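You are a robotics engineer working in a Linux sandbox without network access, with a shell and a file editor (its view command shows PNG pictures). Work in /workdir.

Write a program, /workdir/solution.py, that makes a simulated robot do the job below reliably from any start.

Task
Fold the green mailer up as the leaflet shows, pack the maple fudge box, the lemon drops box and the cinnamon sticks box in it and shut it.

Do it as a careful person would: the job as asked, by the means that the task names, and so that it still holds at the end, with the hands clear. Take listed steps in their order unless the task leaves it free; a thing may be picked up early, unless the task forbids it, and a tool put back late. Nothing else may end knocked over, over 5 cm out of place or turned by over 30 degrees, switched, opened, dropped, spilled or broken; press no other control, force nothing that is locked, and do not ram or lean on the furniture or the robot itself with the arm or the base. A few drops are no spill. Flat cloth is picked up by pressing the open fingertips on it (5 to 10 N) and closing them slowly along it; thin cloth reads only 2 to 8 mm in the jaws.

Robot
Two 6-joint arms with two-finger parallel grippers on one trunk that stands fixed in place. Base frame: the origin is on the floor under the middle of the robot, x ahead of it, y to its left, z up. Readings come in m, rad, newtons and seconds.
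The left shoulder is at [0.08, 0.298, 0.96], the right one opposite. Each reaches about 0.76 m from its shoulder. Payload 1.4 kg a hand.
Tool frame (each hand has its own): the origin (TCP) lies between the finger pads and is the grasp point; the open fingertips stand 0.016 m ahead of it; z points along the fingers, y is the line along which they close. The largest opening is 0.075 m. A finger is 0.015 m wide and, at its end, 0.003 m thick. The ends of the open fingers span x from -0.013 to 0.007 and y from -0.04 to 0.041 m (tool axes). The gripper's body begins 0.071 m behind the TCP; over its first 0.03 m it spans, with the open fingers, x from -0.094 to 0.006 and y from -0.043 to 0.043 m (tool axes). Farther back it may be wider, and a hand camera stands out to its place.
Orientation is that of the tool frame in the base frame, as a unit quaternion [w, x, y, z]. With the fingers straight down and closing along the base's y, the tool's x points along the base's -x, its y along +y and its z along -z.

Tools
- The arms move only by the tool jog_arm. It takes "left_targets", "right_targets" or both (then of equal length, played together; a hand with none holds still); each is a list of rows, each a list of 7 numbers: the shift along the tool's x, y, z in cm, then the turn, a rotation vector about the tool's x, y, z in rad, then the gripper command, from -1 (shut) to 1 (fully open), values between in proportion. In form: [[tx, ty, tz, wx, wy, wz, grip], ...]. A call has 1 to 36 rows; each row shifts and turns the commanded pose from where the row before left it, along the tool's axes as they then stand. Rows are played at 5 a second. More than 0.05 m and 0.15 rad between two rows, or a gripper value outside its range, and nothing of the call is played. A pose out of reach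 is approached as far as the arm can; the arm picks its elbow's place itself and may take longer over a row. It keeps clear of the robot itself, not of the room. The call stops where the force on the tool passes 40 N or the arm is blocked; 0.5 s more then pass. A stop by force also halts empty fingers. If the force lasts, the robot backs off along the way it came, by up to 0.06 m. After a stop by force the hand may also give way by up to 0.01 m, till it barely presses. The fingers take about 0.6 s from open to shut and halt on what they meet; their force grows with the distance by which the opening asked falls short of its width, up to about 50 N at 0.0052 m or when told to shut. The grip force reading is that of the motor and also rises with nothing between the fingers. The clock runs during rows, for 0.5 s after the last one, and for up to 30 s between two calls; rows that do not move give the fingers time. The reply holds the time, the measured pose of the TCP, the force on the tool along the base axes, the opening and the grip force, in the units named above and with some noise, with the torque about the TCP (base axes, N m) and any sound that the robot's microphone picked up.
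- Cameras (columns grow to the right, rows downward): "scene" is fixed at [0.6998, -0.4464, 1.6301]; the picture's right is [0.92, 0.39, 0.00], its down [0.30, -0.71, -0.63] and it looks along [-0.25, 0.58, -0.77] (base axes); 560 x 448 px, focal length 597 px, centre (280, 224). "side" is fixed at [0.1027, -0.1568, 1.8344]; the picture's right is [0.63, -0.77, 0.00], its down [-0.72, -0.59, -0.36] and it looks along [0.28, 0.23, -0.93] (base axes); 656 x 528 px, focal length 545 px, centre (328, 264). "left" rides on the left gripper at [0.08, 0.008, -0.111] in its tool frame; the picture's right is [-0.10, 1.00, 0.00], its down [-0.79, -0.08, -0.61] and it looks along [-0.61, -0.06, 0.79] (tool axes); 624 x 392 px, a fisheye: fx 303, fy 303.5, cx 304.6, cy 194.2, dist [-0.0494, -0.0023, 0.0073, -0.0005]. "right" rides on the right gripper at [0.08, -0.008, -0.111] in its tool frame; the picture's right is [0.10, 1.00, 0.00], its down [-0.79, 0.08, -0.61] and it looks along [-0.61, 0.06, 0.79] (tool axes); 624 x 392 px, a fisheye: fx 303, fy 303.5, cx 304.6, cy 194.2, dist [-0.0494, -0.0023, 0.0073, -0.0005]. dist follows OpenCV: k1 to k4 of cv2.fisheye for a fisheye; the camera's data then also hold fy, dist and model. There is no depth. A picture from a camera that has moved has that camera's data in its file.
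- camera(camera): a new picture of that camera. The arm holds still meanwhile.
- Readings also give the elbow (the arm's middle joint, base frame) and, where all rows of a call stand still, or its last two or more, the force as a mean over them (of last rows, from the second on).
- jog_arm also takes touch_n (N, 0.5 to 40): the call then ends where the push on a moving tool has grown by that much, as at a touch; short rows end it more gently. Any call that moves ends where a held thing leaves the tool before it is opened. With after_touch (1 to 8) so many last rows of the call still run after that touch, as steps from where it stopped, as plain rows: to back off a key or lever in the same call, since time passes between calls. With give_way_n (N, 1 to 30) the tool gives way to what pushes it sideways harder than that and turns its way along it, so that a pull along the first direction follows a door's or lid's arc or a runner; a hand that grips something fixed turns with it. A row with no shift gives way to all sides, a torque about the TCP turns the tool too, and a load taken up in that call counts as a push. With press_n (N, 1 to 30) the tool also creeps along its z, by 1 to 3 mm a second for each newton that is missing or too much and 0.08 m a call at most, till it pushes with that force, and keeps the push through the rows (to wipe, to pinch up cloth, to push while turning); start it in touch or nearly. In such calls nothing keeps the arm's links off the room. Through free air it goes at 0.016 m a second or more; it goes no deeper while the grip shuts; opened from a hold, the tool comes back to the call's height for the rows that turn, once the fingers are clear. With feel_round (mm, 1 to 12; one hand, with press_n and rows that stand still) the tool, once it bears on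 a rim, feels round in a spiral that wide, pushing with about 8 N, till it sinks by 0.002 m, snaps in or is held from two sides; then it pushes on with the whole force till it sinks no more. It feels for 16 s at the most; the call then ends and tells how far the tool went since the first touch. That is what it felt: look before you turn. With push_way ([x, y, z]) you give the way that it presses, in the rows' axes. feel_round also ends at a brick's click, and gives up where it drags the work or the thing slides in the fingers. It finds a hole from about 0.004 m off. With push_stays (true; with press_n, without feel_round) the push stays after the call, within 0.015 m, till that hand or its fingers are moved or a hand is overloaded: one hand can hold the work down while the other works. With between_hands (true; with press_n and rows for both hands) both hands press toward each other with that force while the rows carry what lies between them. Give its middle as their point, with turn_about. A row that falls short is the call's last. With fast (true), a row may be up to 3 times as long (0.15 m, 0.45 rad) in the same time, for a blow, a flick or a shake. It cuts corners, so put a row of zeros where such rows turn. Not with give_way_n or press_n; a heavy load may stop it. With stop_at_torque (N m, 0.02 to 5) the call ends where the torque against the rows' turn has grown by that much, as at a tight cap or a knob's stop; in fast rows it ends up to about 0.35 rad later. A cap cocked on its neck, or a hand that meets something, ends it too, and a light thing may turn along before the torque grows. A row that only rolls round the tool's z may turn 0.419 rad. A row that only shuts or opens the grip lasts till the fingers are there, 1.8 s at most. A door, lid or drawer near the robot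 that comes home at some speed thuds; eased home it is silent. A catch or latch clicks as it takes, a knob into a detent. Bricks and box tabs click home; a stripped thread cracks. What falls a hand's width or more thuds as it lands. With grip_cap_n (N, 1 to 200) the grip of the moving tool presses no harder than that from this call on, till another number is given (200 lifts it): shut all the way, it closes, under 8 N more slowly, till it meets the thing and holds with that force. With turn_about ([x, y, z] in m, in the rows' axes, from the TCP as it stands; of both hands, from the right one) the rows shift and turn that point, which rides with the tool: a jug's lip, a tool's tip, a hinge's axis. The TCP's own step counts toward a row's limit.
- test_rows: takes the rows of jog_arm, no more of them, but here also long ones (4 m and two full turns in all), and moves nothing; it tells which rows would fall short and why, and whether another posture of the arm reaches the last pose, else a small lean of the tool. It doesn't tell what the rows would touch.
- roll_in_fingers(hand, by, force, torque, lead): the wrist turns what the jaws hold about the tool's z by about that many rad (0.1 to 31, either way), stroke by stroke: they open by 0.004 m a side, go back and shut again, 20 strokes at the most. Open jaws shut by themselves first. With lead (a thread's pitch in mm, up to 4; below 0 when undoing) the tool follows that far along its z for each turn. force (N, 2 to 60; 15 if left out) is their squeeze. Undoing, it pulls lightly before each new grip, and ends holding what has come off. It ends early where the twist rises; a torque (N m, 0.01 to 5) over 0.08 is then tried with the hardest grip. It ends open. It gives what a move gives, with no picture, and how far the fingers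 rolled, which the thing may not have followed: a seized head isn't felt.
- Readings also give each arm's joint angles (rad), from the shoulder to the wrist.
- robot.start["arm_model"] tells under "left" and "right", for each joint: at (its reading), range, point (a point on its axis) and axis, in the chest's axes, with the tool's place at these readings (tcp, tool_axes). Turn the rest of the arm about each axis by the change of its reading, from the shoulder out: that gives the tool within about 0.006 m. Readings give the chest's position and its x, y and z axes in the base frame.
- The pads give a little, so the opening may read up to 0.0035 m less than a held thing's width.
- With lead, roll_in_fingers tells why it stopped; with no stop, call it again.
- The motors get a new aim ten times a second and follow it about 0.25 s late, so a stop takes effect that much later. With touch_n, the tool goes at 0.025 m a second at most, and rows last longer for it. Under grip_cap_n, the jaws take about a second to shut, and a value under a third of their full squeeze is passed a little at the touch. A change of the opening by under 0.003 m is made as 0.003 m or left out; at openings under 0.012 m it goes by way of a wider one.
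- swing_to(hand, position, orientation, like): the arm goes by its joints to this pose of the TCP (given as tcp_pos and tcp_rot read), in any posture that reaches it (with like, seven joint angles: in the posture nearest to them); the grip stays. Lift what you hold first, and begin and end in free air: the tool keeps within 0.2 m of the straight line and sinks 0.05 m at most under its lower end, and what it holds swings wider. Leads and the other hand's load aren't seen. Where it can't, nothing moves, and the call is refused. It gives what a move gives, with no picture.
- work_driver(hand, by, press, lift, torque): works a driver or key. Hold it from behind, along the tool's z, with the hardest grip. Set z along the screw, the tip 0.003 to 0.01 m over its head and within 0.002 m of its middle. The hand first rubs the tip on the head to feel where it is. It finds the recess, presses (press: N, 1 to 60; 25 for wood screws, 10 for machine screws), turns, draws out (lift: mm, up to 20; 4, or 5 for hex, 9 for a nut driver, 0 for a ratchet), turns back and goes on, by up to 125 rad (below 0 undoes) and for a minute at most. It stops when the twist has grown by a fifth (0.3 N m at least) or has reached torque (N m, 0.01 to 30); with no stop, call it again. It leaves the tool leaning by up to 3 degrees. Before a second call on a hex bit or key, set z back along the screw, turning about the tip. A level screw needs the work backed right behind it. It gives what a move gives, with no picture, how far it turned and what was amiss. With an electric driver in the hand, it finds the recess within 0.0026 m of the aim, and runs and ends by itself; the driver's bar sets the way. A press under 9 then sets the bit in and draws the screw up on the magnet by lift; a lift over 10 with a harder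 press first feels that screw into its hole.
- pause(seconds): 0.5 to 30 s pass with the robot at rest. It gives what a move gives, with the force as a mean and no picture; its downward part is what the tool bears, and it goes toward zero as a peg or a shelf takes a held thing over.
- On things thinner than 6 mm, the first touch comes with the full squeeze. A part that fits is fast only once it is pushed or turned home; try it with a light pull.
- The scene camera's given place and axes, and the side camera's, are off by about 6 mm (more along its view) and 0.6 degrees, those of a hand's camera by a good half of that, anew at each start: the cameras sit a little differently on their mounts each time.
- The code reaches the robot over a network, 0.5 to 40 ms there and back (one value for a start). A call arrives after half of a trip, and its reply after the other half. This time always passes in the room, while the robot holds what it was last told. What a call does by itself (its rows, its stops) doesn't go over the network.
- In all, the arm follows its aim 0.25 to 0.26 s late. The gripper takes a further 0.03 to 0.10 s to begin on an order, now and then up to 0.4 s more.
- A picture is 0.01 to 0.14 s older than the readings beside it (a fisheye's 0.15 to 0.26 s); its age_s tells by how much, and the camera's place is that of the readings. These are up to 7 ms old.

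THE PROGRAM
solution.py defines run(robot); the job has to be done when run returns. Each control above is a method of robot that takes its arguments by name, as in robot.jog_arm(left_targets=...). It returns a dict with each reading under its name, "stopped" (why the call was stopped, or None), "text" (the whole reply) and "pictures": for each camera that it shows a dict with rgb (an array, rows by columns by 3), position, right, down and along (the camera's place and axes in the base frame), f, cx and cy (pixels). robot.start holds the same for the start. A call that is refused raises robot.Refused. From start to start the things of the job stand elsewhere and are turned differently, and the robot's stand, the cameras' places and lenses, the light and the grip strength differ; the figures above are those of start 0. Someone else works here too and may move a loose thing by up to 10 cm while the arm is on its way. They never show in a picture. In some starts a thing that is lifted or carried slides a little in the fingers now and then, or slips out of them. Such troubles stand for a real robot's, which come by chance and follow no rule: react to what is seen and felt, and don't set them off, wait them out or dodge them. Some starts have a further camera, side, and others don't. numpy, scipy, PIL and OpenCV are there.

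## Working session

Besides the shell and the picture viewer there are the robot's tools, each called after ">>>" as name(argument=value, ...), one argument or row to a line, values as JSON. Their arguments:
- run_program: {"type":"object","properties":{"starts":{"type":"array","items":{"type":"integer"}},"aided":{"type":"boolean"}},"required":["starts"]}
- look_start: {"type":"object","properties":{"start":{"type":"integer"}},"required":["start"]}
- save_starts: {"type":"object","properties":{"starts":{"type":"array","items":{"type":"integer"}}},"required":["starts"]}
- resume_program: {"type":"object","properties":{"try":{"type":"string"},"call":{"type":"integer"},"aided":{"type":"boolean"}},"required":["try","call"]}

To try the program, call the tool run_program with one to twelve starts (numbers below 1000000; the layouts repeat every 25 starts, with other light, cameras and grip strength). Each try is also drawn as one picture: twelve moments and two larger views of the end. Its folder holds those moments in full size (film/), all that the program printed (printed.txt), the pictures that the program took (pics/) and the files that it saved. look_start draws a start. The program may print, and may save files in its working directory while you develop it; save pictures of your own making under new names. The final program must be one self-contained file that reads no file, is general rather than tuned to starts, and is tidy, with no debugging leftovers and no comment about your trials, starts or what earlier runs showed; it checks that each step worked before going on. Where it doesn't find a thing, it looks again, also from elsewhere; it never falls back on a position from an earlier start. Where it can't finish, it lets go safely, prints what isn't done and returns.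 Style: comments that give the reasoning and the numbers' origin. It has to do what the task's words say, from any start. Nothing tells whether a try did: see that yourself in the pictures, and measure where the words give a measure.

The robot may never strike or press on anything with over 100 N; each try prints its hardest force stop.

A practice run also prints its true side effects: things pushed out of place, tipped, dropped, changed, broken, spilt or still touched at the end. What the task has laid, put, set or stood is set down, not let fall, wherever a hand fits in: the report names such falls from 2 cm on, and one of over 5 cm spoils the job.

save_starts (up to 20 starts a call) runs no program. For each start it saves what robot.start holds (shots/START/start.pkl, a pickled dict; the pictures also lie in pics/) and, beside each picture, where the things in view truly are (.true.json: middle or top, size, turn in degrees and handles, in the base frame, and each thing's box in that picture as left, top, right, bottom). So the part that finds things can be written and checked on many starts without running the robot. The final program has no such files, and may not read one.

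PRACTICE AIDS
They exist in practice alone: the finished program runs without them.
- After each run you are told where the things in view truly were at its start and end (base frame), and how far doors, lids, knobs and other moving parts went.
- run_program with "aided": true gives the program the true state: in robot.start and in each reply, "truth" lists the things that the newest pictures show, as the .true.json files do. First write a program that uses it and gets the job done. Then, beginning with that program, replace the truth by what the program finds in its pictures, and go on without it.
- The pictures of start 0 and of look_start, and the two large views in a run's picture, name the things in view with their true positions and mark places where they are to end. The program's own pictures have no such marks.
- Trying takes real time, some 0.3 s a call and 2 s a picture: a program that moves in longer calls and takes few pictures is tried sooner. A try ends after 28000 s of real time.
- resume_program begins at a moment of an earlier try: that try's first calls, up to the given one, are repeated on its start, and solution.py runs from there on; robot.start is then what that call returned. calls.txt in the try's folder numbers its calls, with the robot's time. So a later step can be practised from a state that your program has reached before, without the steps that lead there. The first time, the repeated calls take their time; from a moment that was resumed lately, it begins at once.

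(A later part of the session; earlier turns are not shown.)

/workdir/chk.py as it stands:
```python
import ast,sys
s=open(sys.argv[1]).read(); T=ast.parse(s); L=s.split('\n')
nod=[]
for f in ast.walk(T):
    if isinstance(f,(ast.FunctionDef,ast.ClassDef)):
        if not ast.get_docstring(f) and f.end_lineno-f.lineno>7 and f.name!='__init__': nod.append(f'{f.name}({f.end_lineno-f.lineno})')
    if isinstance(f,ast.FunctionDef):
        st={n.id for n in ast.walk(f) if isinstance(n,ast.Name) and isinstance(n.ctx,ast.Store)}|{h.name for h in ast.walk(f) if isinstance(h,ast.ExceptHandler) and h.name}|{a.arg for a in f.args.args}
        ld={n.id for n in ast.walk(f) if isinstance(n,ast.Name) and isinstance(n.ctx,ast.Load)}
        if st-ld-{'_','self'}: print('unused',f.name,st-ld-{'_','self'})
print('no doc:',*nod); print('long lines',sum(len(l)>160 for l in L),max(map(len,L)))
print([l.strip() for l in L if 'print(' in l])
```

```bash
cd /workdir && cp solution.py final_082.py && rm -rf src_082 && cp -r src src_082 && wc solution.py && python chk.py solution.py; python lint.py solution.py
```

```text
  2983  21664 166492 solution.py
no doc: cut_blank(18) rim_samples(13) Box(8) run(12) call(9) gap(9) pose(14) spare(8) project(9) rays(8) look_round(8) release(8) go(10)
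long lines 0 159
["print(f'While taking the camera round: {trouble}.')", "print(f'While putting the {box.name} box back: {trouble}.')", "print(f'While moving the mailer: {trouble}.')", "print(f'While looking: {trouble}.')", "print(f'While folding the {fold.name}: {trouble}.')", "print(f'While drawing the {box.name} box clear: {trouble}.')", "print(f'While packing the {box.name} box: {trouble}.')", "print(f'While taking the hands away: {trouble}.')", "print('The mailer is folded, packed and shut.')", 'print(f\'Stopped, since {trouble}. Not done: {", ".join(name for name, _ in steps)}.\')']
unknown self attrs {'chance'}
unused globals ['Panel', 'run']
unused methods []
unused attrs []
```

>>> run_program(
  starts=[150,151,152,153,154,155,156,157,158,159],
)

```text
start 150: the program ran to its end; ended at 1656 s after 1226 calls; force stops 0; side effects: none; picture: runs/082_start150/film.png
truly, at the start (base frame, m): green mailer middle [0.325, 0.269, 0.751], turned -36.0 degrees; maple fudge box middle [0.546, -0.062, 0.774], turned -45.0 degrees; green mailer inside top [0.327, 0.272, 0.753], turned -36.0 degrees; lemon drops box middle [0.608, 0.0, 0.774], turned -45.0 degrees; cinnamon sticks box middle [0.67, 0.062, 0.774], turned -45.0 degrees; green mailer front wall middle [0.271, 0.195, 0.751], turned to 0.0 degrees (shut 90.0, open 0.0); green mailer back wall middle [0.379, 0.343, 0.751], turned to -0.0 degrees (shut 90.0, open 0.0); green mailer right outer wall middle [0.429, 0.193, 0.751], turned to -0.0 degrees (shut 90.0, open 0.0); green mailer right front ear middle [0.364, 0.128, 0.751], turned to -0.0 degrees (shut 90.0, open 0.0); green mailer right back ear middle [0.471, 0.274, 0.751], turned to 0.0 degrees (shut 90.0, open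 0.0); green mailer right wall top middle [0.461, 0.17, 0.751], turned to 0.0 degrees (shut 90.0, open 0.0); green mailer left outer wall middle [0.221, 0.345, 0.751], turned to -0.0 degrees (shut 90.0, open 0.0); green mailer left front ear middle [0.179, 0.264, 0.751], turned to -0.0 degrees (shut 90.0, open 0.0); green mailer left back ear middle [0.286, 0.41, 0.751], turned to 0.0 degrees (shut 90.0, open 0.0); green mailer right inner wall middle [0.491, 0.147, 0.751], turned to 0.0 degrees (shut 90.0, open 0.0); green mailer lid middle [0.433, 0.416, 0.751], turned to -0.0 degrees (shut 90.0, open 0.0)
truly, at the end (base frame, m): green mailer middle [0.334, 0.223, 0.751], turned -87.0 degrees; green mailer inside top [0.338, 0.223, 0.753], turned -87.0 degrees; green mailer left wall top middle [0.329, 0.313, 0.823], turned to 80.2 degrees (shut 90.0, open 0.0); green mailer left front ear middle [0.297, 0.311, 0.786], turned to 89.5 degrees (shut 90.0, open 0.0); green mailer left outer wall middle [0.329, 0.316, 0.787], turned to 89.7 degrees (shut 90.0, open 0.0); green mailer left lid wing middle [0.331, 0.304, 0.794], turned to 92.9 degrees (shut 90.0, open 0.0); green mailer left inner wall middle [0.329, 0.309, 0.789], turned to 99.1 degrees (shut 90.0, open 0.0); green mailer lid middle [0.335, 0.223, 0.82], turned to 91.5 degrees (shut 90.0, open 0.0); green mailer front wall middle [0.278, 0.22, 0.787], turned to 89.4 degrees (shut 90.0, open 0.0); green mailer back wall middle [0.39, 0.226, 0.787], turned to 90.9 degrees (shut 90.0, open 0.0)
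truly, parts that move: green mailer front wall turns from 90 (shut) to 0 (open) degrees: 0 at the start, 0 to 161.3 on the way, 89.4 at the end; green mailer back wall turns from 90 (shut) to 0 (open) degrees: -0 at the start, -0.3 to 109.4 on the way, 90.9 at the end; green mailer right outer wall turns from 90 (shut) to 0 (open) degrees: -0 at the start, -3.4 to 90.4 on the way, 89.7 at the end; green mailer right front ear turns from 90 (shut) to 0 (open) degrees: -0 at the start, -73.2 to 155.9 on the way, 89.5 at the end; green mailer right back ear turns from 90 (shut) to 0 (open) degrees: 0 at the start, -78.4 to 158.1 on the way, 89.5 at the end; green mailer right wall top turns from 90 (shut) to 0 (open) degrees: 0 at the start, -5.7 to 98.2 on the way, 79.8 at the end; green mailer left outer wall turns from 90 (shut) to 0 (open) degrees: -0 at the start, -3.4 to 90.4 on the way, 89.7 at the end; green mailer left front ear turns from 90 (shut) to 0 (open) degrees: -0 at the start, -73.2 to 147.6 on the way, 89.5 at the end
The mailer is folded, packed and shut.

start 151: the program ran to its end; ended at 1664 s after 1219 calls; force stops 0; side effects: none; picture: runs/082_start151/film.png
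truly, at the start (base frame, m): green mailer middle [0.329, 0.19, 0.751], turned -35.0 degrees; maple fudge box middle [0.546, -0.133, 0.774], turned -45.0 degrees; green mailer inside top [0.331, 0.193, 0.753], turned -35.0 degrees; lemon drops box middle [0.608, -0.071, 0.774], turned -45.0 degrees; cinnamon sticks box middle [0.67, -0.009, 0.774], turned -45.0 degrees; green mailer back wall middle [0.381, 0.266, 0.751], turned to -0.0 degrees (shut 90.0, open 0.0); green mailer front wall middle [0.277, 0.114, 0.751], turned to 0.0 degrees (shut 90.0, open 0.0); green mailer right outer wall middle [0.435, 0.117, 0.751], turned to -0.0 degrees (shut 90.0, open 0.0); green mailer right back ear middle [0.475, 0.199, 0.751], turned to 0.0 degrees (shut 90.0, open 0.0); green mailer right front ear middle [0.372, 0.05, 0.751], turned to -0.0 degrees (shut 90.0, open 0.0); green mailer left outer wall middle [0.222, 0.263, 0.751], turned to -0.0 degrees (shut 90.0, open 0.0); green mailer right wall top middle [0.467, 0.095, 0.751], turned to 0.0 degrees (shut 90.0, open 0.0); green mailer left back ear middle [0.285, 0.33, 0.751], turned to 0.0 degrees (shut 90.0, open 0.0); green mailer left front ear middle [0.182, 0.18, 0.751], turned to -0.0 degrees (shut 90.0, open 0.0); green mailer lid middle [0.432, 0.34, 0.751], turned to -0.0 degrees (shut 90.0, open 0.0); green mailer left wall top middle [0.19, 0.285, 0.751], turned to 0.0 degrees (shut 90.0, open 0.0)
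truly, at the end (base frame, m): green mailer middle [0.36, 0.093, 0.751], turned -67.0 degrees; green mailer left wall top middle [0.325, 0.176, 0.823], turned to 80.9 degrees (shut 90.0, open 0.0)
truly, parts that move: green mailer back wall turns from 90 (shut) to 0 (open) degrees: -0 at the start, -0.7 to 96.5 on the way, 91.1 at the end; green mailer front wall turns from 90 (shut) to 0 (open) degrees: 0 at the start, 0 to 161 on the way, 89.4 at the end; green mailer right outer wall turns from 90 (shut) to 0 (open) degrees: -0 at the start, -3.1 to 90.4 on the way, 89.7 at the end; green mailer right back ear turns from 90 (shut) to 0 (open) degrees: 0 at the start, -71.3 to 158.7 on the way, 89.5 at the end; green mailer right front ear turns from 90 (shut) to 0 (open) degrees: -0 at the start, -72.3 to 154.9 on the way, 89.5 at the end; green mailer left outer wall turns from 90 (shut) to 0 (open) degrees: -0 at the start, -4.4 to 90.4 on the way, 89.7 at the end; green mailer right wall top turns from 90 (shut) to 0 (open) degrees: 0 at the start, -4.8 to 98 on the way, 78.8 at the end; green mailer left back ear turns from 90 (shut) to 0 (open) degrees: 0 at the start, -71.3 to 148.9 on the way, 89.5 at the end
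While folding the front: the edge has slipped out of the pinch.
While packing the maple fudge box: the left arm was stopped on its way.
While putting the maple fudge box back: it is not in the jaws.
The mailer is folded, packed and shut.

start 152: the program ran to its end; ended at 1747 s after 1214 calls; force stops 0; side effects: none; picture: runs/082_start152/film.png
truly, at the start (base frame, m): green mailer middle [0.242, 0.212, 0.751], turned -25.0 degrees; maple fudge box middle [0.44, -0.098, 0.774], turned -45.0 degrees; green mailer inside top [0.244, 0.216, 0.753], turned -25.0 degrees; lemon drops box middle [0.502, -0.035, 0.774], turned -45.0 degrees; cinnamon sticks box middle [0.564, 0.027, 0.774], turned -45.0 degrees; green mailer right back ear middle [0.385, 0.245, 0.751], turned to 0.0 degrees (shut 90.0, open 0.0); green mailer right outer wall middle [0.359, 0.157, 0.751], turned to -0.0 degrees (shut 90.0, open 0.0); green mailer back wall middle [0.282, 0.296, 0.751], turned to -0.0 degrees (shut 90.0, open 0.0); green mailer right wall top middle [0.394, 0.141, 0.751], turned to 0.0 degrees (shut 90.0, open 0.0); green mailer right lid wing middle [0.418, 0.331, 0.751], turned to 0.0 degrees (shut 90.0, open 0.0); green mailer right inner wall middle [0.429, 0.125, 0.751], turned to 0.0 degrees (shut 90.0, open 0.0); green mailer right front ear middle [0.308, 0.081, 0.751], turned to -0.0 degrees (shut 90.0, open 0.0); green mailer lid middle [0.32, 0.378, 0.751], turned to -0.0 degrees (shut 90.0, open 0.0); green mailer front wall middle [0.203, 0.129, 0.751], turned to 0.0 degrees (shut 90.0, open 0.0); green mailer left back ear middle [0.177, 0.344, 0.751], turned to 0.0 degrees (shut 90.0, open 0.0); green mailer left outer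 wall middle [0.126, 0.267, 0.751], turned to -0.0 degrees (shut 90.0, open 0.0)
truly, at the end (base frame, m): green mailer left wall top middle [0.317, 0.234, 0.823], turned to 80.4 degrees (shut 90.0, open 0.0); green mailer left front ear middle [0.285, 0.234, 0.786], turned to 89.5 degrees (shut 90.0, open 0.0); green mailer left outer wall middle [0.317, 0.237, 0.787], turned to 89.7 degrees (shut 90.0, open 0.0); green mailer left inner wall middle [0.317, 0.23, 0.789], turned to 99.0 degrees (shut 90.0, open 0.0); green mailer left lid wing middle [0.319, 0.223, 0.794], turned to 96.5 degrees (shut 90.0, open 0.0); mailer leaflet middle [0.553, 0.485, 0.883], turned -44.0 degrees; green mailer lid middle [0.316, 0.144, 0.82], turned to 91.5 degrees (shut 90.0, open 0.0)
truly, parts that move: green mailer right back ear turns from 90 (shut) to 0 (open) degrees: 0 at the start, -71.9 to 155.5 on the way, 89.5 at the end; green mailer right outer wall turns from 90 (shut) to 0 (open) degrees: -0 at the start, -2.9 to 90.4 on the way, 89.7 at the end; green mailer back wall turns from 90 (shut) to 0 (open) degrees: -0 at the start, -0.4 to 104.2 on the way, 90.9 at the end; green mailer right wall top turns from 90 (shut) to 0 (open) degrees: 0 at the start, -5.8 to 97.7 on the way, 81.3 at the end; green mailer right lid wing turns from 90 (shut) to 0 (open) degrees: 0 at the start, -25.1 to 163.5 on the way, 97.1 at the end; green mailer right inner wall turns from 90 (shut) to 0 (open) degrees: 0 at the start, 0 to 111.5 on the way, 98 at the end; green mailer right front ear turns from 90 (shut) to 0 (open) degrees: -0 at the start, -21.6 to 154.7 on the way, 89.5 at the end; green mailer lid turns from 90 (shut) to 0 (open) degrees: -0 at the start, -65.6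 to 91.5 on the way, 91.5 at the end
The mailer is folded, packed and shut.

start 153: the program ran to its end; ended at 1724 s after 1254 calls; force stops 0; side effects: none; picture: runs/082_start153/film.png
truly, at the start (base frame, m): green mailer middle [0.318, 0.235, 0.751], turned -44.0 degrees; maple fudge box middle [0.511, -0.098, 0.774], turned -45.0 degrees; green mailer inside top [0.321, 0.238, 0.753], turned -44.0 degrees; lemon drops box middle [0.573, -0.035, 0.774], turned -45.0 degrees; cinnamon sticks box middle [0.635, 0.027, 0.774], turned -45.0 degrees; green mailer back wall middle [0.382, 0.301, 0.751], turned to -0.0 degrees (shut 90.0, open 0.0); green mailer left back ear middle [0.298, 0.38, 0.751], turned to 0.0 degrees (shut 90.0, open 0.0); green mailer lid middle [0.445, 0.366, 0.751], turned to -0.0 degrees (shut 90.0, open 0.0); green mailer left outer wall middle [0.225, 0.325, 0.751], turned to -0.0 degrees (shut 90.0, open 0.0); green mailer right back ear middle [0.464, 0.22, 0.751], turned to 0.0 degrees (shut 90.0, open 0.0); green mailer left lid wing middle [0.367, 0.441, 0.751], turned to 0.0 degrees (shut 90.0, open 0.0); green mailer front wall middle [0.254, 0.169, 0.751], turned to 0.0 degrees (shut 90.0, open 0.0); green mailer left wall top middle [0.197, 0.352, 0.751], turned to 0.0 degrees (shut 90.0, open 0.0); green mailer right outer wall middle [0.411, 0.145, 0.751], turned to -0.0 degrees (shut 90.0, open 0.0); green mailer right lid wing middle [0.522, 0.291, 0.751], turned to 0.0 degrees (shut 90.0, open 0.0); green mailer left front ear middle [0.172, 0.25, 0.751], turned to -0.0 degrees (shut 90.0, open 0.0)
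truly, at the end (base frame, m): green mailer middle [0.312, 0.215, 0.751], turned -86.0 degrees; green mailer inside top [0.316, 0.216, 0.753], turned -86.0 degrees; green mailer left wall top middle [0.306, 0.305, 0.823], turned to 79.5 degrees (shut 90.0, open 0.0); green mailer left front ear middle [0.274, 0.303, 0.786], turned to 89.5 degrees (shut 90.0, open 0.0); green mailer left outer wall middle [0.306, 0.309, 0.787], turned to 89.7 degrees (shut 90.0, open 0.0); green mailer left lid wing middle [0.308, 0.296, 0.794], turned to 92.3 degrees (shut 90.0, open 0.0); green mailer left inner wall middle [0.306, 0.302, 0.789], turned to 99.9 degrees (shut 90.0, open 0.0); green mailer lid middle [0.312, 0.215, 0.82], turned to 91.5 degrees (shut 90.0, open 0.0); green mailer front wall middle [0.255, 0.212, 0.787], turned to 89.3 degrees (shut 90.0, open 0.0); green mailer back wall middle [0.367, 0.219, 0.787], turned to 90.9 degrees (shut 90.0, open 0.0)
truly, parts that move: green mailer back wall turns from 90 (shut) to 0 (open) degrees: -0 at the start, -0.1 to 105.4 on the way, 90.9 at the end; green mailer left back ear turns from 90 (shut) to 0 (open) degrees: 0 at the start, -72 to 142.3 on the way, 89.5 at the end; green mailer lid turns from 90 (shut) to 0 (open) degrees: -0 at the start, -68.4 to 91.5 on the way, 91.5 at the end; green mailer left outer wall turns from 90 (shut) to 0 (open) degrees: -0 at the start, -5.8 to 90.4 on the way, 89.7 at the end; green mailer right back ear turns from 90 (shut) to 0 (open) degrees: 0 at the start, -72 to 163.5 on the way, 89.5 at the end; green mailer left lid wing turns from 90 (shut) to 0 (open) degrees: 0 at the start, -0.7 to 157.9 on the way, 92.3 at the end; green mailer front wall turns from 90 (shut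) to 0 (open) degrees: 0 at the start, 0 to 158.9 on the way, 89.3 at the end; green mailer left wall top turns from 90 (shut) to 0 (open) degrees: 0 at the start, -5.9 to 97.9 on the way, 79.5 at the end
While folding the front: the edge has slipped out of the pinch.
While folding the front: the edge has slipped out of the pinch.
While folding the back: the edge has slipped out of the pinch.
The mailer is folded, packed and shut.

start 154: the program ran to its end; ended at 1558 s after 1116 calls; force stops 1, the hardest at 40 N; side effects: none; picture: runs/082_start154/film.png
truly, at the start (base frame, m): green mailer middle [0.417, -0.141, 0.751], turned -80.0 degrees; maple fudge box middle [0.342, -0.53, 0.774], turned -90.0 degrees; green mailer inside top [0.421, -0.141, 0.753], turned -80.0 degrees; lemon drops box middle [0.43, -0.53, 0.774], turned -90.0 degrees; cinnamon sticks box middle [0.518, -0.53, 0.774], turned -90.0 degrees; green mailer left front ear middle [0.308, -0.043, 0.751], turned to -0.0 degrees (shut 90.0, open 0.0); green mailer left wall top middle [0.388, 0.024, 0.751], turned to 0.0 degrees (shut 90.0, open 0.0); green mailer left outer wall middle [0.395, -0.014, 0.751], turned to -0.0 degrees (shut 90.0, open 0.0); green mailer left inner wall middle [0.382, 0.062, 0.751], turned to 0.0 degrees (shut 90.0, open 0.0); green mailer front wall middle [0.327, -0.157, 0.751], turned to 0.0 degrees (shut 90.0, open 0.0); green mailer right front ear middle [0.347, -0.27, 0.751], turned to -0.0 degrees (shut 90.0, open 0.0); green mailer left back ear middle [0.487, -0.012, 0.751], turned to 0.0 degrees (shut 90.0, open 0.0); green mailer right wall top middle [0.446, -0.307, 0.751], turned to 0.0 degrees (shut 90.0, open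 0.0); green mailer right inner wall middle [0.452, -0.344, 0.751], turned to 0.0 degrees (shut 90.0, open 0.0); green mailer right outer wall middle [0.439, -0.268, 0.751], turned to -0.0 degrees (shut 90.0, open 0.0); green mailer back wall middle [0.508, -0.126, 0.751], turned to -0.0 degrees (shut 90.0, open 0.0)
truly, at the end (base frame, m): presents board middle [0.43, -0.53, 0.758], turned -90.0 degrees; blue gym shorts middle [0.47, 0.498, 0.785], its own corners (two of the hem, then the upper outer ends) [[0.501, 0.541, 0.755], [0.403, 0.521, 0.755], [0.404, 0.559, 0.774], [0.48, 0.608, 0.756]], the middle of its top edge [0.384, 0.496, 0.807], 21% lying open; shallow washing basket middle [0.46, 0.49, 0.772], turned 0.0 degrees; green mailer right wall top middle [0.339, -0.158, 0.823], turned to 79.6 degrees (shut 90.0, open 0.0)
truly, parts that move: green mailer left front ear turns from 90 (shut) to 0 (open) degrees: -0 at the start, -70.9 to 146.6 on the way, 89.5 at the end; green mailer left wall top turns from 90 (shut) to 0 (open) degrees: 0 at the start, -5.7 to 98.2 on the way, 81 at the end; green mailer left outer wall turns from 90 (shut) to 0 (open) degrees: -0 at the start, -3.5 to 90.4 on the way, 89.7 at the end; green mailer left inner wall turns from 90 (shut) to 0 (open) degrees: 0 at the start, 0 to 109.2 on the way, 98.3 at the end; green mailer front wall turns from 90 (shut) to 0 (open) degrees: 0 at the start, 0 to 160.5 on the way, 89.4 at the end; green mailer right front ear turns from 90 (shut) to 0 (open) degrees: -0 at the start, -70.9 to 157.2 on the way, 89.5 at the end; green mailer left back ear turns from 90 (shut) to 0 (open) degrees: 0 at the start, -77.9 to 145.1 on the way, 89.5 at the end; green mailer right wall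 top turns from 90 (shut) to 0 (open) degrees: 0 at the start, -5.8 to 98.2 on the way, 79.6 at the end
While folding the front: the edge has slipped out of the pinch.
The mailer is folded, packed and shut.

start 155: the program ran to its end; ended at 2725 s after 2133 calls; force stops 0; side effects: none; picture: runs/082_start155/film.png
truly, at the start (base frame, m): green mailer middle [0.312, 0.151, 0.751], turned -65.0 degrees; maple fudge box middle [0.51, -0.168, 0.774], turned -45.0 degrees; green mailer inside top [0.316, 0.152, 0.753], turned -65.0 degrees; lemon drops box middle [0.573, -0.106, 0.774], turned -45.0 degrees; cinnamon sticks box middle [0.635, -0.044, 0.774], turned -45.0 degrees; green mailer front wall middle [0.229, 0.112, 0.751], turned to 0.0 degrees (shut 90.0, open 0.0); green mailer back wall middle [0.395, 0.19, 0.751], turned to -0.0 degrees (shut 90.0, open 0.0); green mailer left outer wall middle [0.257, 0.267, 0.751], turned to -0.0 degrees (shut 90.0, open 0.0); green mailer right outer wall middle [0.367, 0.034, 0.751], turned to -0.0 degrees (shut 90.0, open 0.0); green mailer right inner wall middle [0.4, -0.036, 0.751], turned to 0.0 degrees (shut 90.0, open 0.0); green mailer left front ear middle [0.181, 0.216, 0.751], turned to -0.0 degrees (shut 90.0, open 0.0); green mailer right front ear middle [0.279, 0.008, 0.751], turned to -0.0 degrees (shut 90.0, open 0.0); green mailer left back ear middle [0.345, 0.293, 0.751], turned to 0.0 degrees (shut 90.0, open 0.0); green mailer right wall top middle [0.383, -0.001, 0.751], turned to 0.0 degrees (shut 90.0, open 0.0); green mailer right back ear middle [0.443, 0.085, 0.751], turned to 0.0 degrees (shut 90.0, open 0.0); green mailer left wall top middle [0.24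, 0.303, 0.751], turned to 0.0 degrees (shut 90.0, open 0.0)
truly, at the end (base frame, m): green mailer middle [0.346, 0.145, 0.751], turned -59.0 degrees; green mailer left wall top middle [0.3, 0.223, 0.823], turned to 78.4 degrees (shut 90.0, open 0.0); green mailer left outer wall middle [0.298, 0.225, 0.787], turned to 89.7 degrees (shut 90.0, open 0.0); green mailer left inner wall middle [0.302, 0.219, 0.789], turned to 100.9 degrees (shut 90.0, open 0.0); green mailer left lid wing middle [0.31, 0.214, 0.794], turned to 98.6 degrees (shut 90.0, open 0.0)
truly, parts that move: green mailer front wall turns from 90 (shut) to 0 (open) degrees: 0 at the start, 0 to 160.3 on the way, 89.3 at the end; green mailer back wall turns from 90 (shut) to 0 (open) degrees: -0 at the start, -0.2 to 106 on the way, 89.1 at the end; green mailer left outer wall turns from 90 (shut) to 0 (open) degrees: -0 at the start, -3.9 to 90.4 on the way, 89.7 at the end; green mailer right outer wall turns from 90 (shut) to 0 (open) degrees: -0 at the start, -3.4 to 90.5 on the way, 15.8 at the end; green mailer right inner wall turns from 90 (shut) to 0 (open) degrees: 0 at the start, -0.3 to 135 on the way, 72.5 at the end; green mailer left front ear turns from 90 (shut) to 0 (open) degrees: -0 at the start, -70.5 to 147.2 on the way, 89.5 at the end; green mailer right front ear turns from 90 (shut) to 0 (open) degrees: -0 at the start, -70.5 to 153.5 on the way, 79.5 at the end; green mailer left back ear turns from 90 (shut) to 0 (open) degrees: 0 at the start, -57 to 147.3 on the way, 89.5 at the end
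While folding the front: the edge has slipped out of the pinch.
While folding the outer R: the inner wall has not gone home.
While folding the outer R: the inner wall has not gone home.
While folding the outer R: the inner wall has not gone home.
While folding the outer R: the inner wall has not gone home.
While folding the outer R: the inner wall has not gone home.
While folding the outer R: the inner wall has not gone home.
While folding the outer R: the inner wall has not gone home.
While folding the outer R: the inner wall has not gone home.
While packing the maple fudge box: it is not where it was.
While packing the maple fudge box: the mailer is not where it was.
While folding the tuck: the mailer is not where it was.
While folding the wing L: the hand has not got hold of the mailer.
The mailer is folded, packed and shut.

start 156: the program ran to its end; ended at 1596 s after 1201 calls; force stops 0; side effects: none; picture: runs/082_start156/film.png
truly, at the start (base frame, m): green mailer middle [0.353, 0.23, 0.751], turned -42.0 degrees; maple fudge box middle [0.581, -0.098, 0.774], turned -45.0 degrees; green mailer inside top [0.356, 0.233, 0.753], turned -42.0 degrees; lemon drops box middle [0.643, -0.035, 0.774], turned -45.0 degrees; cinnamon sticks box middle [0.706, 0.027, 0.774], turned -45.0 degrees; green mailer front wall middle [0.292, 0.162, 0.751], turned to 0.0 degrees (shut 90.0, open 0.0); green mailer back wall middle [0.415, 0.298, 0.751], turned to -0.0 degrees (shut 90.0, open 0.0); green mailer right front ear middle [0.378, 0.086, 0.751], turned to -0.0 degrees (shut 90.0, open 0.0); green mailer right outer wall middle [0.449, 0.144, 0.751], turned to -0.0 degrees (shut 90.0, open 0.0); green mailer left front ear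 middle [0.207, 0.241, 0.751], turned to -0.0 degrees (shut 90.0, open 0.0); green mailer left outer wall middle [0.258, 0.317, 0.751], turned to -0.0 degrees (shut 90.0, open 0.0); green mailer right back ear middle [0.499, 0.22, 0.751], turned to 0.0 degrees (shut 90.0, open 0.0); green mailer right wall top middle [0.478, 0.117, 0.751], turned to 0.0 degrees (shut 90.0, open 0.0); green mailer left back ear middle [0.329, 0.375, 0.751], turned to 0.0 degrees (shut 90.0, open 0.0); green mailer left wall top middle [0.229, 0.343, 0.751], turned to 0.0 degrees (shut 90.0, open 0.0); green mailer right inner wall middle [0.506, 0.092, 0.751], turned to 0.0 degrees (shut 90.0, open 0.0)
truly, at the end (base frame, m): green mailer left wall top middle [0.319, 0.325, 0.823], turned to 79.8 degrees (shut 90.0, open 0.0); green mailer left front ear middle [0.288, 0.321, 0.786], turned to 89.5 degrees (shut 90.0, open 0.0); green mailer left outer wall middle [0.319, 0.329, 0.787], turned to 89.7 degrees (shut 90.0, open 0.0); green mailer left lid wing middle [0.322, 0.316, 0.794], turned to 92.8 degrees (shut 90.0, open 0.0); green mailer left inner wall middle [0.32, 0.322, 0.789], turned to 99.6 degrees (shut 90.0, open 0.0); green mailer lid middle [0.332, 0.236, 0.82], turned to 91.5 degrees (shut 90.0, open 0.0); green mailer front wall middle [0.275, 0.228, 0.787], turned to 89.4 degrees (shut 90.0, open 0.0); green mailer tuck flap middle [0.278, 0.229, 0.786], turned to 88.1 degrees (shut 90.0, open 0.0); green mailer back wall middle [0.387, 0.244, 0.787], turned to 90.9 degrees (shut 90.0, open 0.0)
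truly, parts that move: green mailer front wall turns from 90 (shut) to 0 (open) degrees: 0 at the start, 0 to 157.5 on the way, 89.4 at the end; green mailer back wall turns from 90 (shut) to 0 (open) degrees: -0 at the start, -0.1 to 100.9 on the way, 90.9 at the end; green mailer right front ear turns from 90 (shut) to 0 (open) degrees: -0 at the start, -59.5 to 157.2 on the way, 89.5 at the end; green mailer right outer wall turns from 90 (shut) to 0 (open) degrees: -0 at the start, -4.1 to 90.4 on the way, 89.7 at the end; green mailer left front ear turns from 90 (shut) to 0 (open) degrees: -0 at the start, -59.5 to 146.8 on the way, 89.5 at the end; green mailer left outer wall turns from 90 (shut) to 0 (open) degrees: -0 at the start, -7.3 to 90.4 on the way, 89.7 at the end; green mailer right back ear turns from 90 (shut) to 0 (open) degrees: 0 at the start, -71.7 to 156.8 on the way, 89.5 at the end; green mailer right wall top turns from 90 (shut) to 0 (open) degrees: 0 at the start, -5.7 to 97.9 on the way, 80.2 at the end
While folding the inner L: the edge has slipped out of the pinch.
While packing the cinnamon sticks box: it is not where it was.
The mailer is folded, packed and shut.

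start 157: the program ran to its end; ended at 1718 s after 1218 calls; force stops 0; side effects: none; picture: runs/082_start157/film.png
truly, at the start (base frame, m): green mailer middle [0.385, 0.273, 0.751], turned -49.0 degrees; maple fudge box middle [0.581, -0.027, 0.774], turned -45.0 degrees; green mailer inside top [0.388, 0.276, 0.753], turned -49.0 degrees; lemon drops box middle [0.643, 0.035, 0.774], turned -45.0 degrees; cinnamon sticks box middle [0.706, 0.097, 0.774], turned -45.0 degrees; green mailer front wall middle [0.316, 0.213, 0.751], turned to 0.0 degrees (shut 90.0, open 0.0); green mailer left outer wall middle [0.3, 0.37, 0.751], turned to -0.0 degrees (shut 90.0, open 0.0); green mailer back wall middle [0.454, 0.334, 0.751], turned to -0.0 degrees (shut 90.0, open 0.0); green mailer left front ear middle [0.241, 0.3, 0.751], turned to -0.0 degrees (shut 90.0, open 0.0); green mailer left back ear middle [0.378, 0.419, 0.751], turned to 0.0 degrees (shut 90.0, open 0.0); green mailer left wall top middle [0.275, 0.4, 0.751], turned to 0.0 degrees (shut 90.0, open 0.0); green mailer right outer wall middle [0.47, 0.176, 0.751], turned to -0.0 degrees (shut 90.0, open 0.0); green mailer right front ear middle [0.393, 0.127, 0.751], turned to -0.0 degrees (shut 90.0, open 0.0); green mailer right back ear middle [0.529, 0.246, 0.751], turned to 0.0 degrees (shut 90.0, open 0.0); green mailer left inner wall middle [0.25, 0.428, 0.751], turned to 0.0 degrees (shut 90.0, open 0.0); green mailer lid middle [0.523, 0.393, 0.751], turned to -0.0 degrees (shut 90.0, open 0.0)
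truly, at the end (base frame, m): green mailer middle [0.331, 0.251, 0.751], turned -81.0 degrees; green mailer inside top [0.335, 0.252, 0.753], turned -81.0 degrees; green mailer left wall top middle [0.317, 0.34, 0.823], turned to 79.9 degrees (shut 90.0, open 0.0); green mailer left front ear middle [0.285, 0.335, 0.786], turned to 89.5 degrees (shut 90.0, open 0.0); green mailer left outer wall middle [0.316, 0.343, 0.787], turned to 89.7 degrees (shut 90.0, open 0.0); green mailer left inner wall middle [0.317, 0.336, 0.789], turned to 99.4 degrees (shut 90.0, open 0.0); green mailer left lid wing middle [0.321, 0.328, 0.794], turned to 99.3 degrees (shut 90.0, open 0.0); green mailer lid middle [0.332, 0.251, 0.82], turned to 91.5 degrees (shut 90.0, open 0.0); green mailer front wall middle [0.275, 0.242, 0.787], turned to 89.4 degrees (shut 90.0, open 0.0); green mailer tuck flap middle [0.278, 0.242, 0.786], turned to 88.1 degrees (shut 90.0, open 0.0); green mailer back wall middle [0.386, 0.26, 0.787], turned to 90.9 degrees (shut 90.0, open 0.0); green mailer right wall top middle [0.346, 0.162, 0.823], turned to 81.2 degrees (shut 90.0, open 0.0); green mailer right lid wing middle [0.346, 0.173, 0.794], turned to 95.8 degrees (shut 90.0, open 0.0)
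truly, parts that move: green mailer front wall turns from 90 (shut) to 0 (open) degrees: 0 at the start, 0 to 157.7 on the way, 89.4 at the end; green mailer left outer wall turns from 90 (shut) to 0 (open) degrees: -0 at the start, -2.7 to 90.4 on the way, 89.7 at the end; green mailer back wall turns from 90 (shut) to 0 (open) degrees: -0 at the start, -0.1 to 99.9 on the way, 90.9 at the end; green mailer left front ear turns from 90 (shut) to 0 (open) degrees: -0 at the start, -59.6 to 149 on the way, 89.5 at the end; green mailer left back ear turns from 90 (shut) to 0 (open) degrees: 0 at the start, -76.1 to 151.2 on the way, 89.5 at the end; green mailer left wall top turns from 90 (shut) to 0 (open) degrees: 0 at the start, -5.8 to 97.6 on the way, 79.9 at the end; green mailer right outer wall turns from 90 (shut) to 0 (open) degrees: -0 at the start, -2.9 to 90.4 on the way, 89.7 at the end; green mailer right front ear turns from 90 (shut) to 0 (open) degrees: -0 at the start, -59.6 to 155.8 on the way, 89.5 at the end
While packing the maple fudge box: the left arm was stopped on its way.
While putting the maple fudge box back: it is not in the jaws.
While packing the cinnamon sticks box: it is not where it was.
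The mailer is folded, packed and shut.

start 158: the program ran to its end; ended at 1699 s after 1239 calls; force stops 1, the hardest at 40 N; side effects: none; picture: runs/082_start158/film.png
truly, at the start (base frame, m): green mailer middle [0.401, 0.186, 0.751], turned -44.0 degrees; maple fudge box middle [0.581, -0.098, 0.774], turned -45.0 degrees; green mailer inside top [0.404, 0.189, 0.753], turned -44.0 degrees; lemon drops box middle [0.643, -0.035, 0.774], turned -45.0 degrees; cinnamon sticks box middle [0.706, 0.027, 0.774], turned -45.0 degrees; green mailer front wall middle [0.338, 0.12, 0.751], turned to 0.0 degrees (shut 90.0, open 0.0); green mailer left front ear middle [0.255, 0.2, 0.751], turned to -0.0 degrees (shut 90.0, open 0.0); green mailer left outer wall middle [0.308, 0.275, 0.751], turned to -0.0 degrees (shut 90.0, open 0.0); green mailer left wall top middle [0.279, 0.302, 0.751], turned to 0.0 degrees (shut 90.0, open 0.0); green mailer right front ear middle [0.422, 0.041, 0.751], turned to -0.0 degrees (shut 90.0, open 0.0); green mailer left inner wall middle [0.252, 0.328, 0.751], turned to 0.0 degrees (shut 90.0, open 0.0); green mailer back wall middle [0.465, 0.253, 0.751], turned to -0.0 degrees (shut 90.0, open 0.0); green mailer left back ear middle [0.38, 0.331, 0.751], turned to 0.0 degrees (shut 90.0, open 0.0); green mailer right outer wall middle [0.495, 0.097, 0.751], turned to -0.0 degrees (shut 90.0, open 0.0); green mailer right wall top middle [0.523, 0.071, 0.751], turned to 0.0 degrees (shut 90.0, open 0.0); green mailer right back ear middle [0.547, 0.173, 0.751], turned to 0.0 degrees (shut 90.0, open 0.0)
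truly, at the end (base frame, m): green mailer middle [0.316, 0.209, 0.751], turned -86.0 degrees; green mailer left wall top middle [0.309, 0.298, 0.823], turned to 79.8 degrees (shut 90.0, open 0.0); green mailer left front ear middle [0.278, 0.296, 0.786], turned to 89.5 degrees (shut 90.0, open 0.0); green mailer left outer wall middle [0.309, 0.302, 0.787], turned to 89.7 degrees (shut 90.0, open 0.0); green mailer left lid wing middle [0.312, 0.29, 0.794], turned to 90.9 degrees (shut 90.0, open 0.0); green mailer left inner wall middle [0.31, 0.295, 0.789], turned to 99.5 degrees (shut 90.0, open 0.0); green mailer lid middle [0.317, 0.209, 0.82], turned to 91.5 degrees (shut 90.0, open 0.0); green mailer front wall middle [0.259, 0.204, 0.787], turned to 89.4 degrees (shut 90.0, open 0.0); green mailer back wall middle [0.372, 0.213, 0.787], turned to 90.9 degrees (shut 90.0, open 0.0)
truly, parts that move: green mailer front wall turns from 90 (shut) to 0 (open) degrees: 0 at the start, 0 to 153.6 on the way, 89.4 at the end; green mailer left front ear turns from 90 (shut) to 0 (open) degrees: -0 at the start, -46.1 to 149.2 on the way, 89.5 at the end; green mailer left outer wall turns from 90 (shut) to 0 (open) degrees: -0 at the start, -2.9 to 90.4 on the way, 89.7 at the end; green mailer left wall top turns from 90 (shut) to 0 (open) degrees: 0 at the start, -5.7 to 97.9 on the way, 79.8 at the end; green mailer right front ear turns from 90 (shut) to 0 (open) degrees: -0 at the start, -46.1 to 156.9 on the way, 89.5 at the end; green mailer left inner wall turns from 90 (shut) to 0 (open) degrees: 0 at the start, 0 to 111.5 on the way, 99.5 at the end; green mailer back wall turns from 90 (shut) to 0 (open) degrees: -0 at the start, -0.3 to 96.7 on the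 way, 90.9 at the end; green mailer left back ear turns from 90 (shut) to 0 (open) degrees: 0 at the start, -61.3 to 143.9 on the way, 89.5 at the end
While packing the maple fudge box: it is not in the jaws.
While packing the lemon drops box: it is not where it was.
The mailer is folded, packed and shut.

start 159: the program ran to its end; ended at 55 s after 33 calls; force stops 0; side effects: none; picture: runs/082_start159/film.png
truly, at the start (base frame, m): green mailer middle [0.317, 0.04, 0.751], turned -82.0 degrees; maple fudge box middle [0.242, -0.38, 0.774], turned -90.0 degrees; green mailer inside top [0.321, 0.04, 0.753], turned -82.0 degrees; lemon drops box middle [0.33, -0.38, 0.774], turned -90.0 degrees; cinnamon sticks box middle [0.418, -0.38, 0.774], turned -90.0 degrees; green mailer front wall middle [0.226, 0.027, 0.751], turned to 0.0 degrees (shut 90.0, open 0.0); presents board middle [0.33, -0.38, 0.758], turned -90.0 degrees; green mailer right front ear middle [0.244, -0.087, 0.751], turned to -0.0 degrees (shut 90.0, open 0.0); green mailer right outer wall middle [0.335, -0.088, 0.751], turned to -0.0 degrees (shut 90.0, open 0.0); green mailer right wall top middle [0.341, -0.126, 0.751], turned to 0.0 degrees (shut 90.0, open 0.0); green mailer back wall middle [0.409, 0.053, 0.751], turned to -0.0 degrees (shut 90.0, open 0.0); green mailer left front ear middle [0.211, 0.141, 0.751], turned to -0.0 degrees (shut 90.0, open 0.0); green mailer right back ear middle [0.423, -0.061, 0.751], turned to 0.0 degrees (shut 90.0, open 0.0); green mailer left outer wall middle [0.299, 0.168, 0.751], turned to -0.0 degrees (shut 90.0, open 0.0); green mailer right inner wall middle [0.346, -0.164, 0.751], turned to 0.0 degrees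 (shut 90.0, open 0.0); green mailer left back ear middle [0.391, 0.167, 0.751], turned to 0.0 degrees (shut 90.0, open 0.0)
truly, at the end (base frame, m): green mailer middle [0.317, 0.04, 0.751], turned -82.0 degrees; maple fudge box middle [0.242, -0.38, 0.774], turned -90.0 degrees; green mailer inside top [0.321, 0.04, 0.753], turned -82.0 degrees; lemon drops box middle [0.33, -0.38, 0.774], turned -90.0 degrees; cinnamon sticks box middle [0.418, -0.38, 0.774], turned -90.0 degrees; presents board middle [0.33, -0.38, 0.758], turned -90.0 degrees; blue gym shorts middle [0.37, 0.648, 0.785], its own corners (two of the hem, then the upper outer ends) [[0.401, 0.691, 0.755], [0.303, 0.671, 0.755], [0.304, 0.709, 0.774], [0.38, 0.758, 0.756]], the middle of its top edge [0.284, 0.646, 0.807], 21% lying open; shallow washing basket middle [0.36, 0.64, 0.772], turned 0.0 degrees; green mailer left inner wall middle [0.288, 0.244, 0.751], turned to 0.0 degrees (shut 90.0, open 0.0); green mailer left wall top middle [0.294, 0.206, 0.751], turned to 0.0 degrees (shut 90.0, open 0.0)
truly, parts that move: green mailer front wall turns from 90 (shut) to 0 (open) degrees: 0 at the start, 0 to 0 on the way, 0 at the end; green mailer right front ear turns from 90 (shut) to 0 (open) degrees: -0 at the start, -0 to -0 on the way, -0 at the end; green mailer right outer wall turns from 90 (shut) to 0 (open) degrees: -0 at the start, -0 to -0 on the way, -0 at the end; green mailer right wall top turns from 90 (shut) to 0 (open) degrees: 0 at the start, 0 to 0 on the way, 0 at the end; green mailer back wall turns from 90 (shut) to 0 (open) degrees: -0 at the start, -0 to -0 on the way, -0 at the end; green mailer left front ear turns from 90 (shut) to 0 (open) degrees: -0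 at the start, -0 to -0 on the way, -0 at the end; green mailer right back ear turns from 90 (shut) to 0 (open) degrees: 0 at the start, 0 to 0 on the way, 0 at the end; green mailer left outer wall turns from 90 (shut) to 0 (open) degrees: -0 at the start, -0 to -0 on the way, -0 at the end
Stopped, since the mailer, its leaflet or a box is not to be seen. Not done: finding the things, calibrating the hands, raising the front wall, folding the walls, folding the right side, packing the boxes, shutting the lid.
```

```bash
cd /workdir && ls runs/082_start159 runs/082_start159/pics && cat runs/082_start159/printed.txt && cat runs/082_start159/calls.txt | cut -c1-160 | head -50
```

```text
runs/082_start159:
calls.txt
film
film.png
pics
printed.txt
solution.py

runs/082_start159/pics:
000_left.json
000_left.png
000_right.json
000_right.png
000_scene.json
000_scene.png
000_side.json
000_side.png
005_left.json
005_left.png
009_left.json
009_left.png
014_right.json
014_right.png
018_right.json
018_right.png
020_scene.json
020_scene.png
021_side.json
021_side.png
024_left.json
024_left.png
028_left.json
028_left.png
033_right.json
033_right.png
037_right.json
037_right.png
039_scene.json
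039_scene.png
040_side.json
040_side.png
Stopped, since the mailer, its leaflet or a box is not to be seen. Not done: finding the things, calibrating the hands, raising the front wall, folding the walls, folding the right side, packing the boxes, shutting the lid.
1 3.4 s jog_arm
2 8.8 s jog_arm
3 9.8 s pause
4 9.8 s camera
5 13.4 s jog_arm
6 14.4 s pause
7 14.4 s camera
8 19.2 s jog_arm
9 21.2 s jog_arm
10 22.2 s pause
11 22.2 s camera
12 25.8 s jog_arm
13 26.8 s pause
14 26.8 s camera
15 31.6 s jog_arm
16 31.7 s camera
17 31.7 s camera
18 34.6 s jog_arm
19 35.7 s pause
20 35.7 s camera
21 39.7 s jog_arm
22 40.7 s pause
23 40.7 s camera
24 44.1 s jog_arm
25 45.4 s jog_arm
26 46.5 s pause
27 46.5 s camera
28 50.5 s jog_arm
29 51.5 s pause
30 51.5 s camera
31 54.9 s jog_arm
32 54.9 s camera
33 55.0 s camera
```

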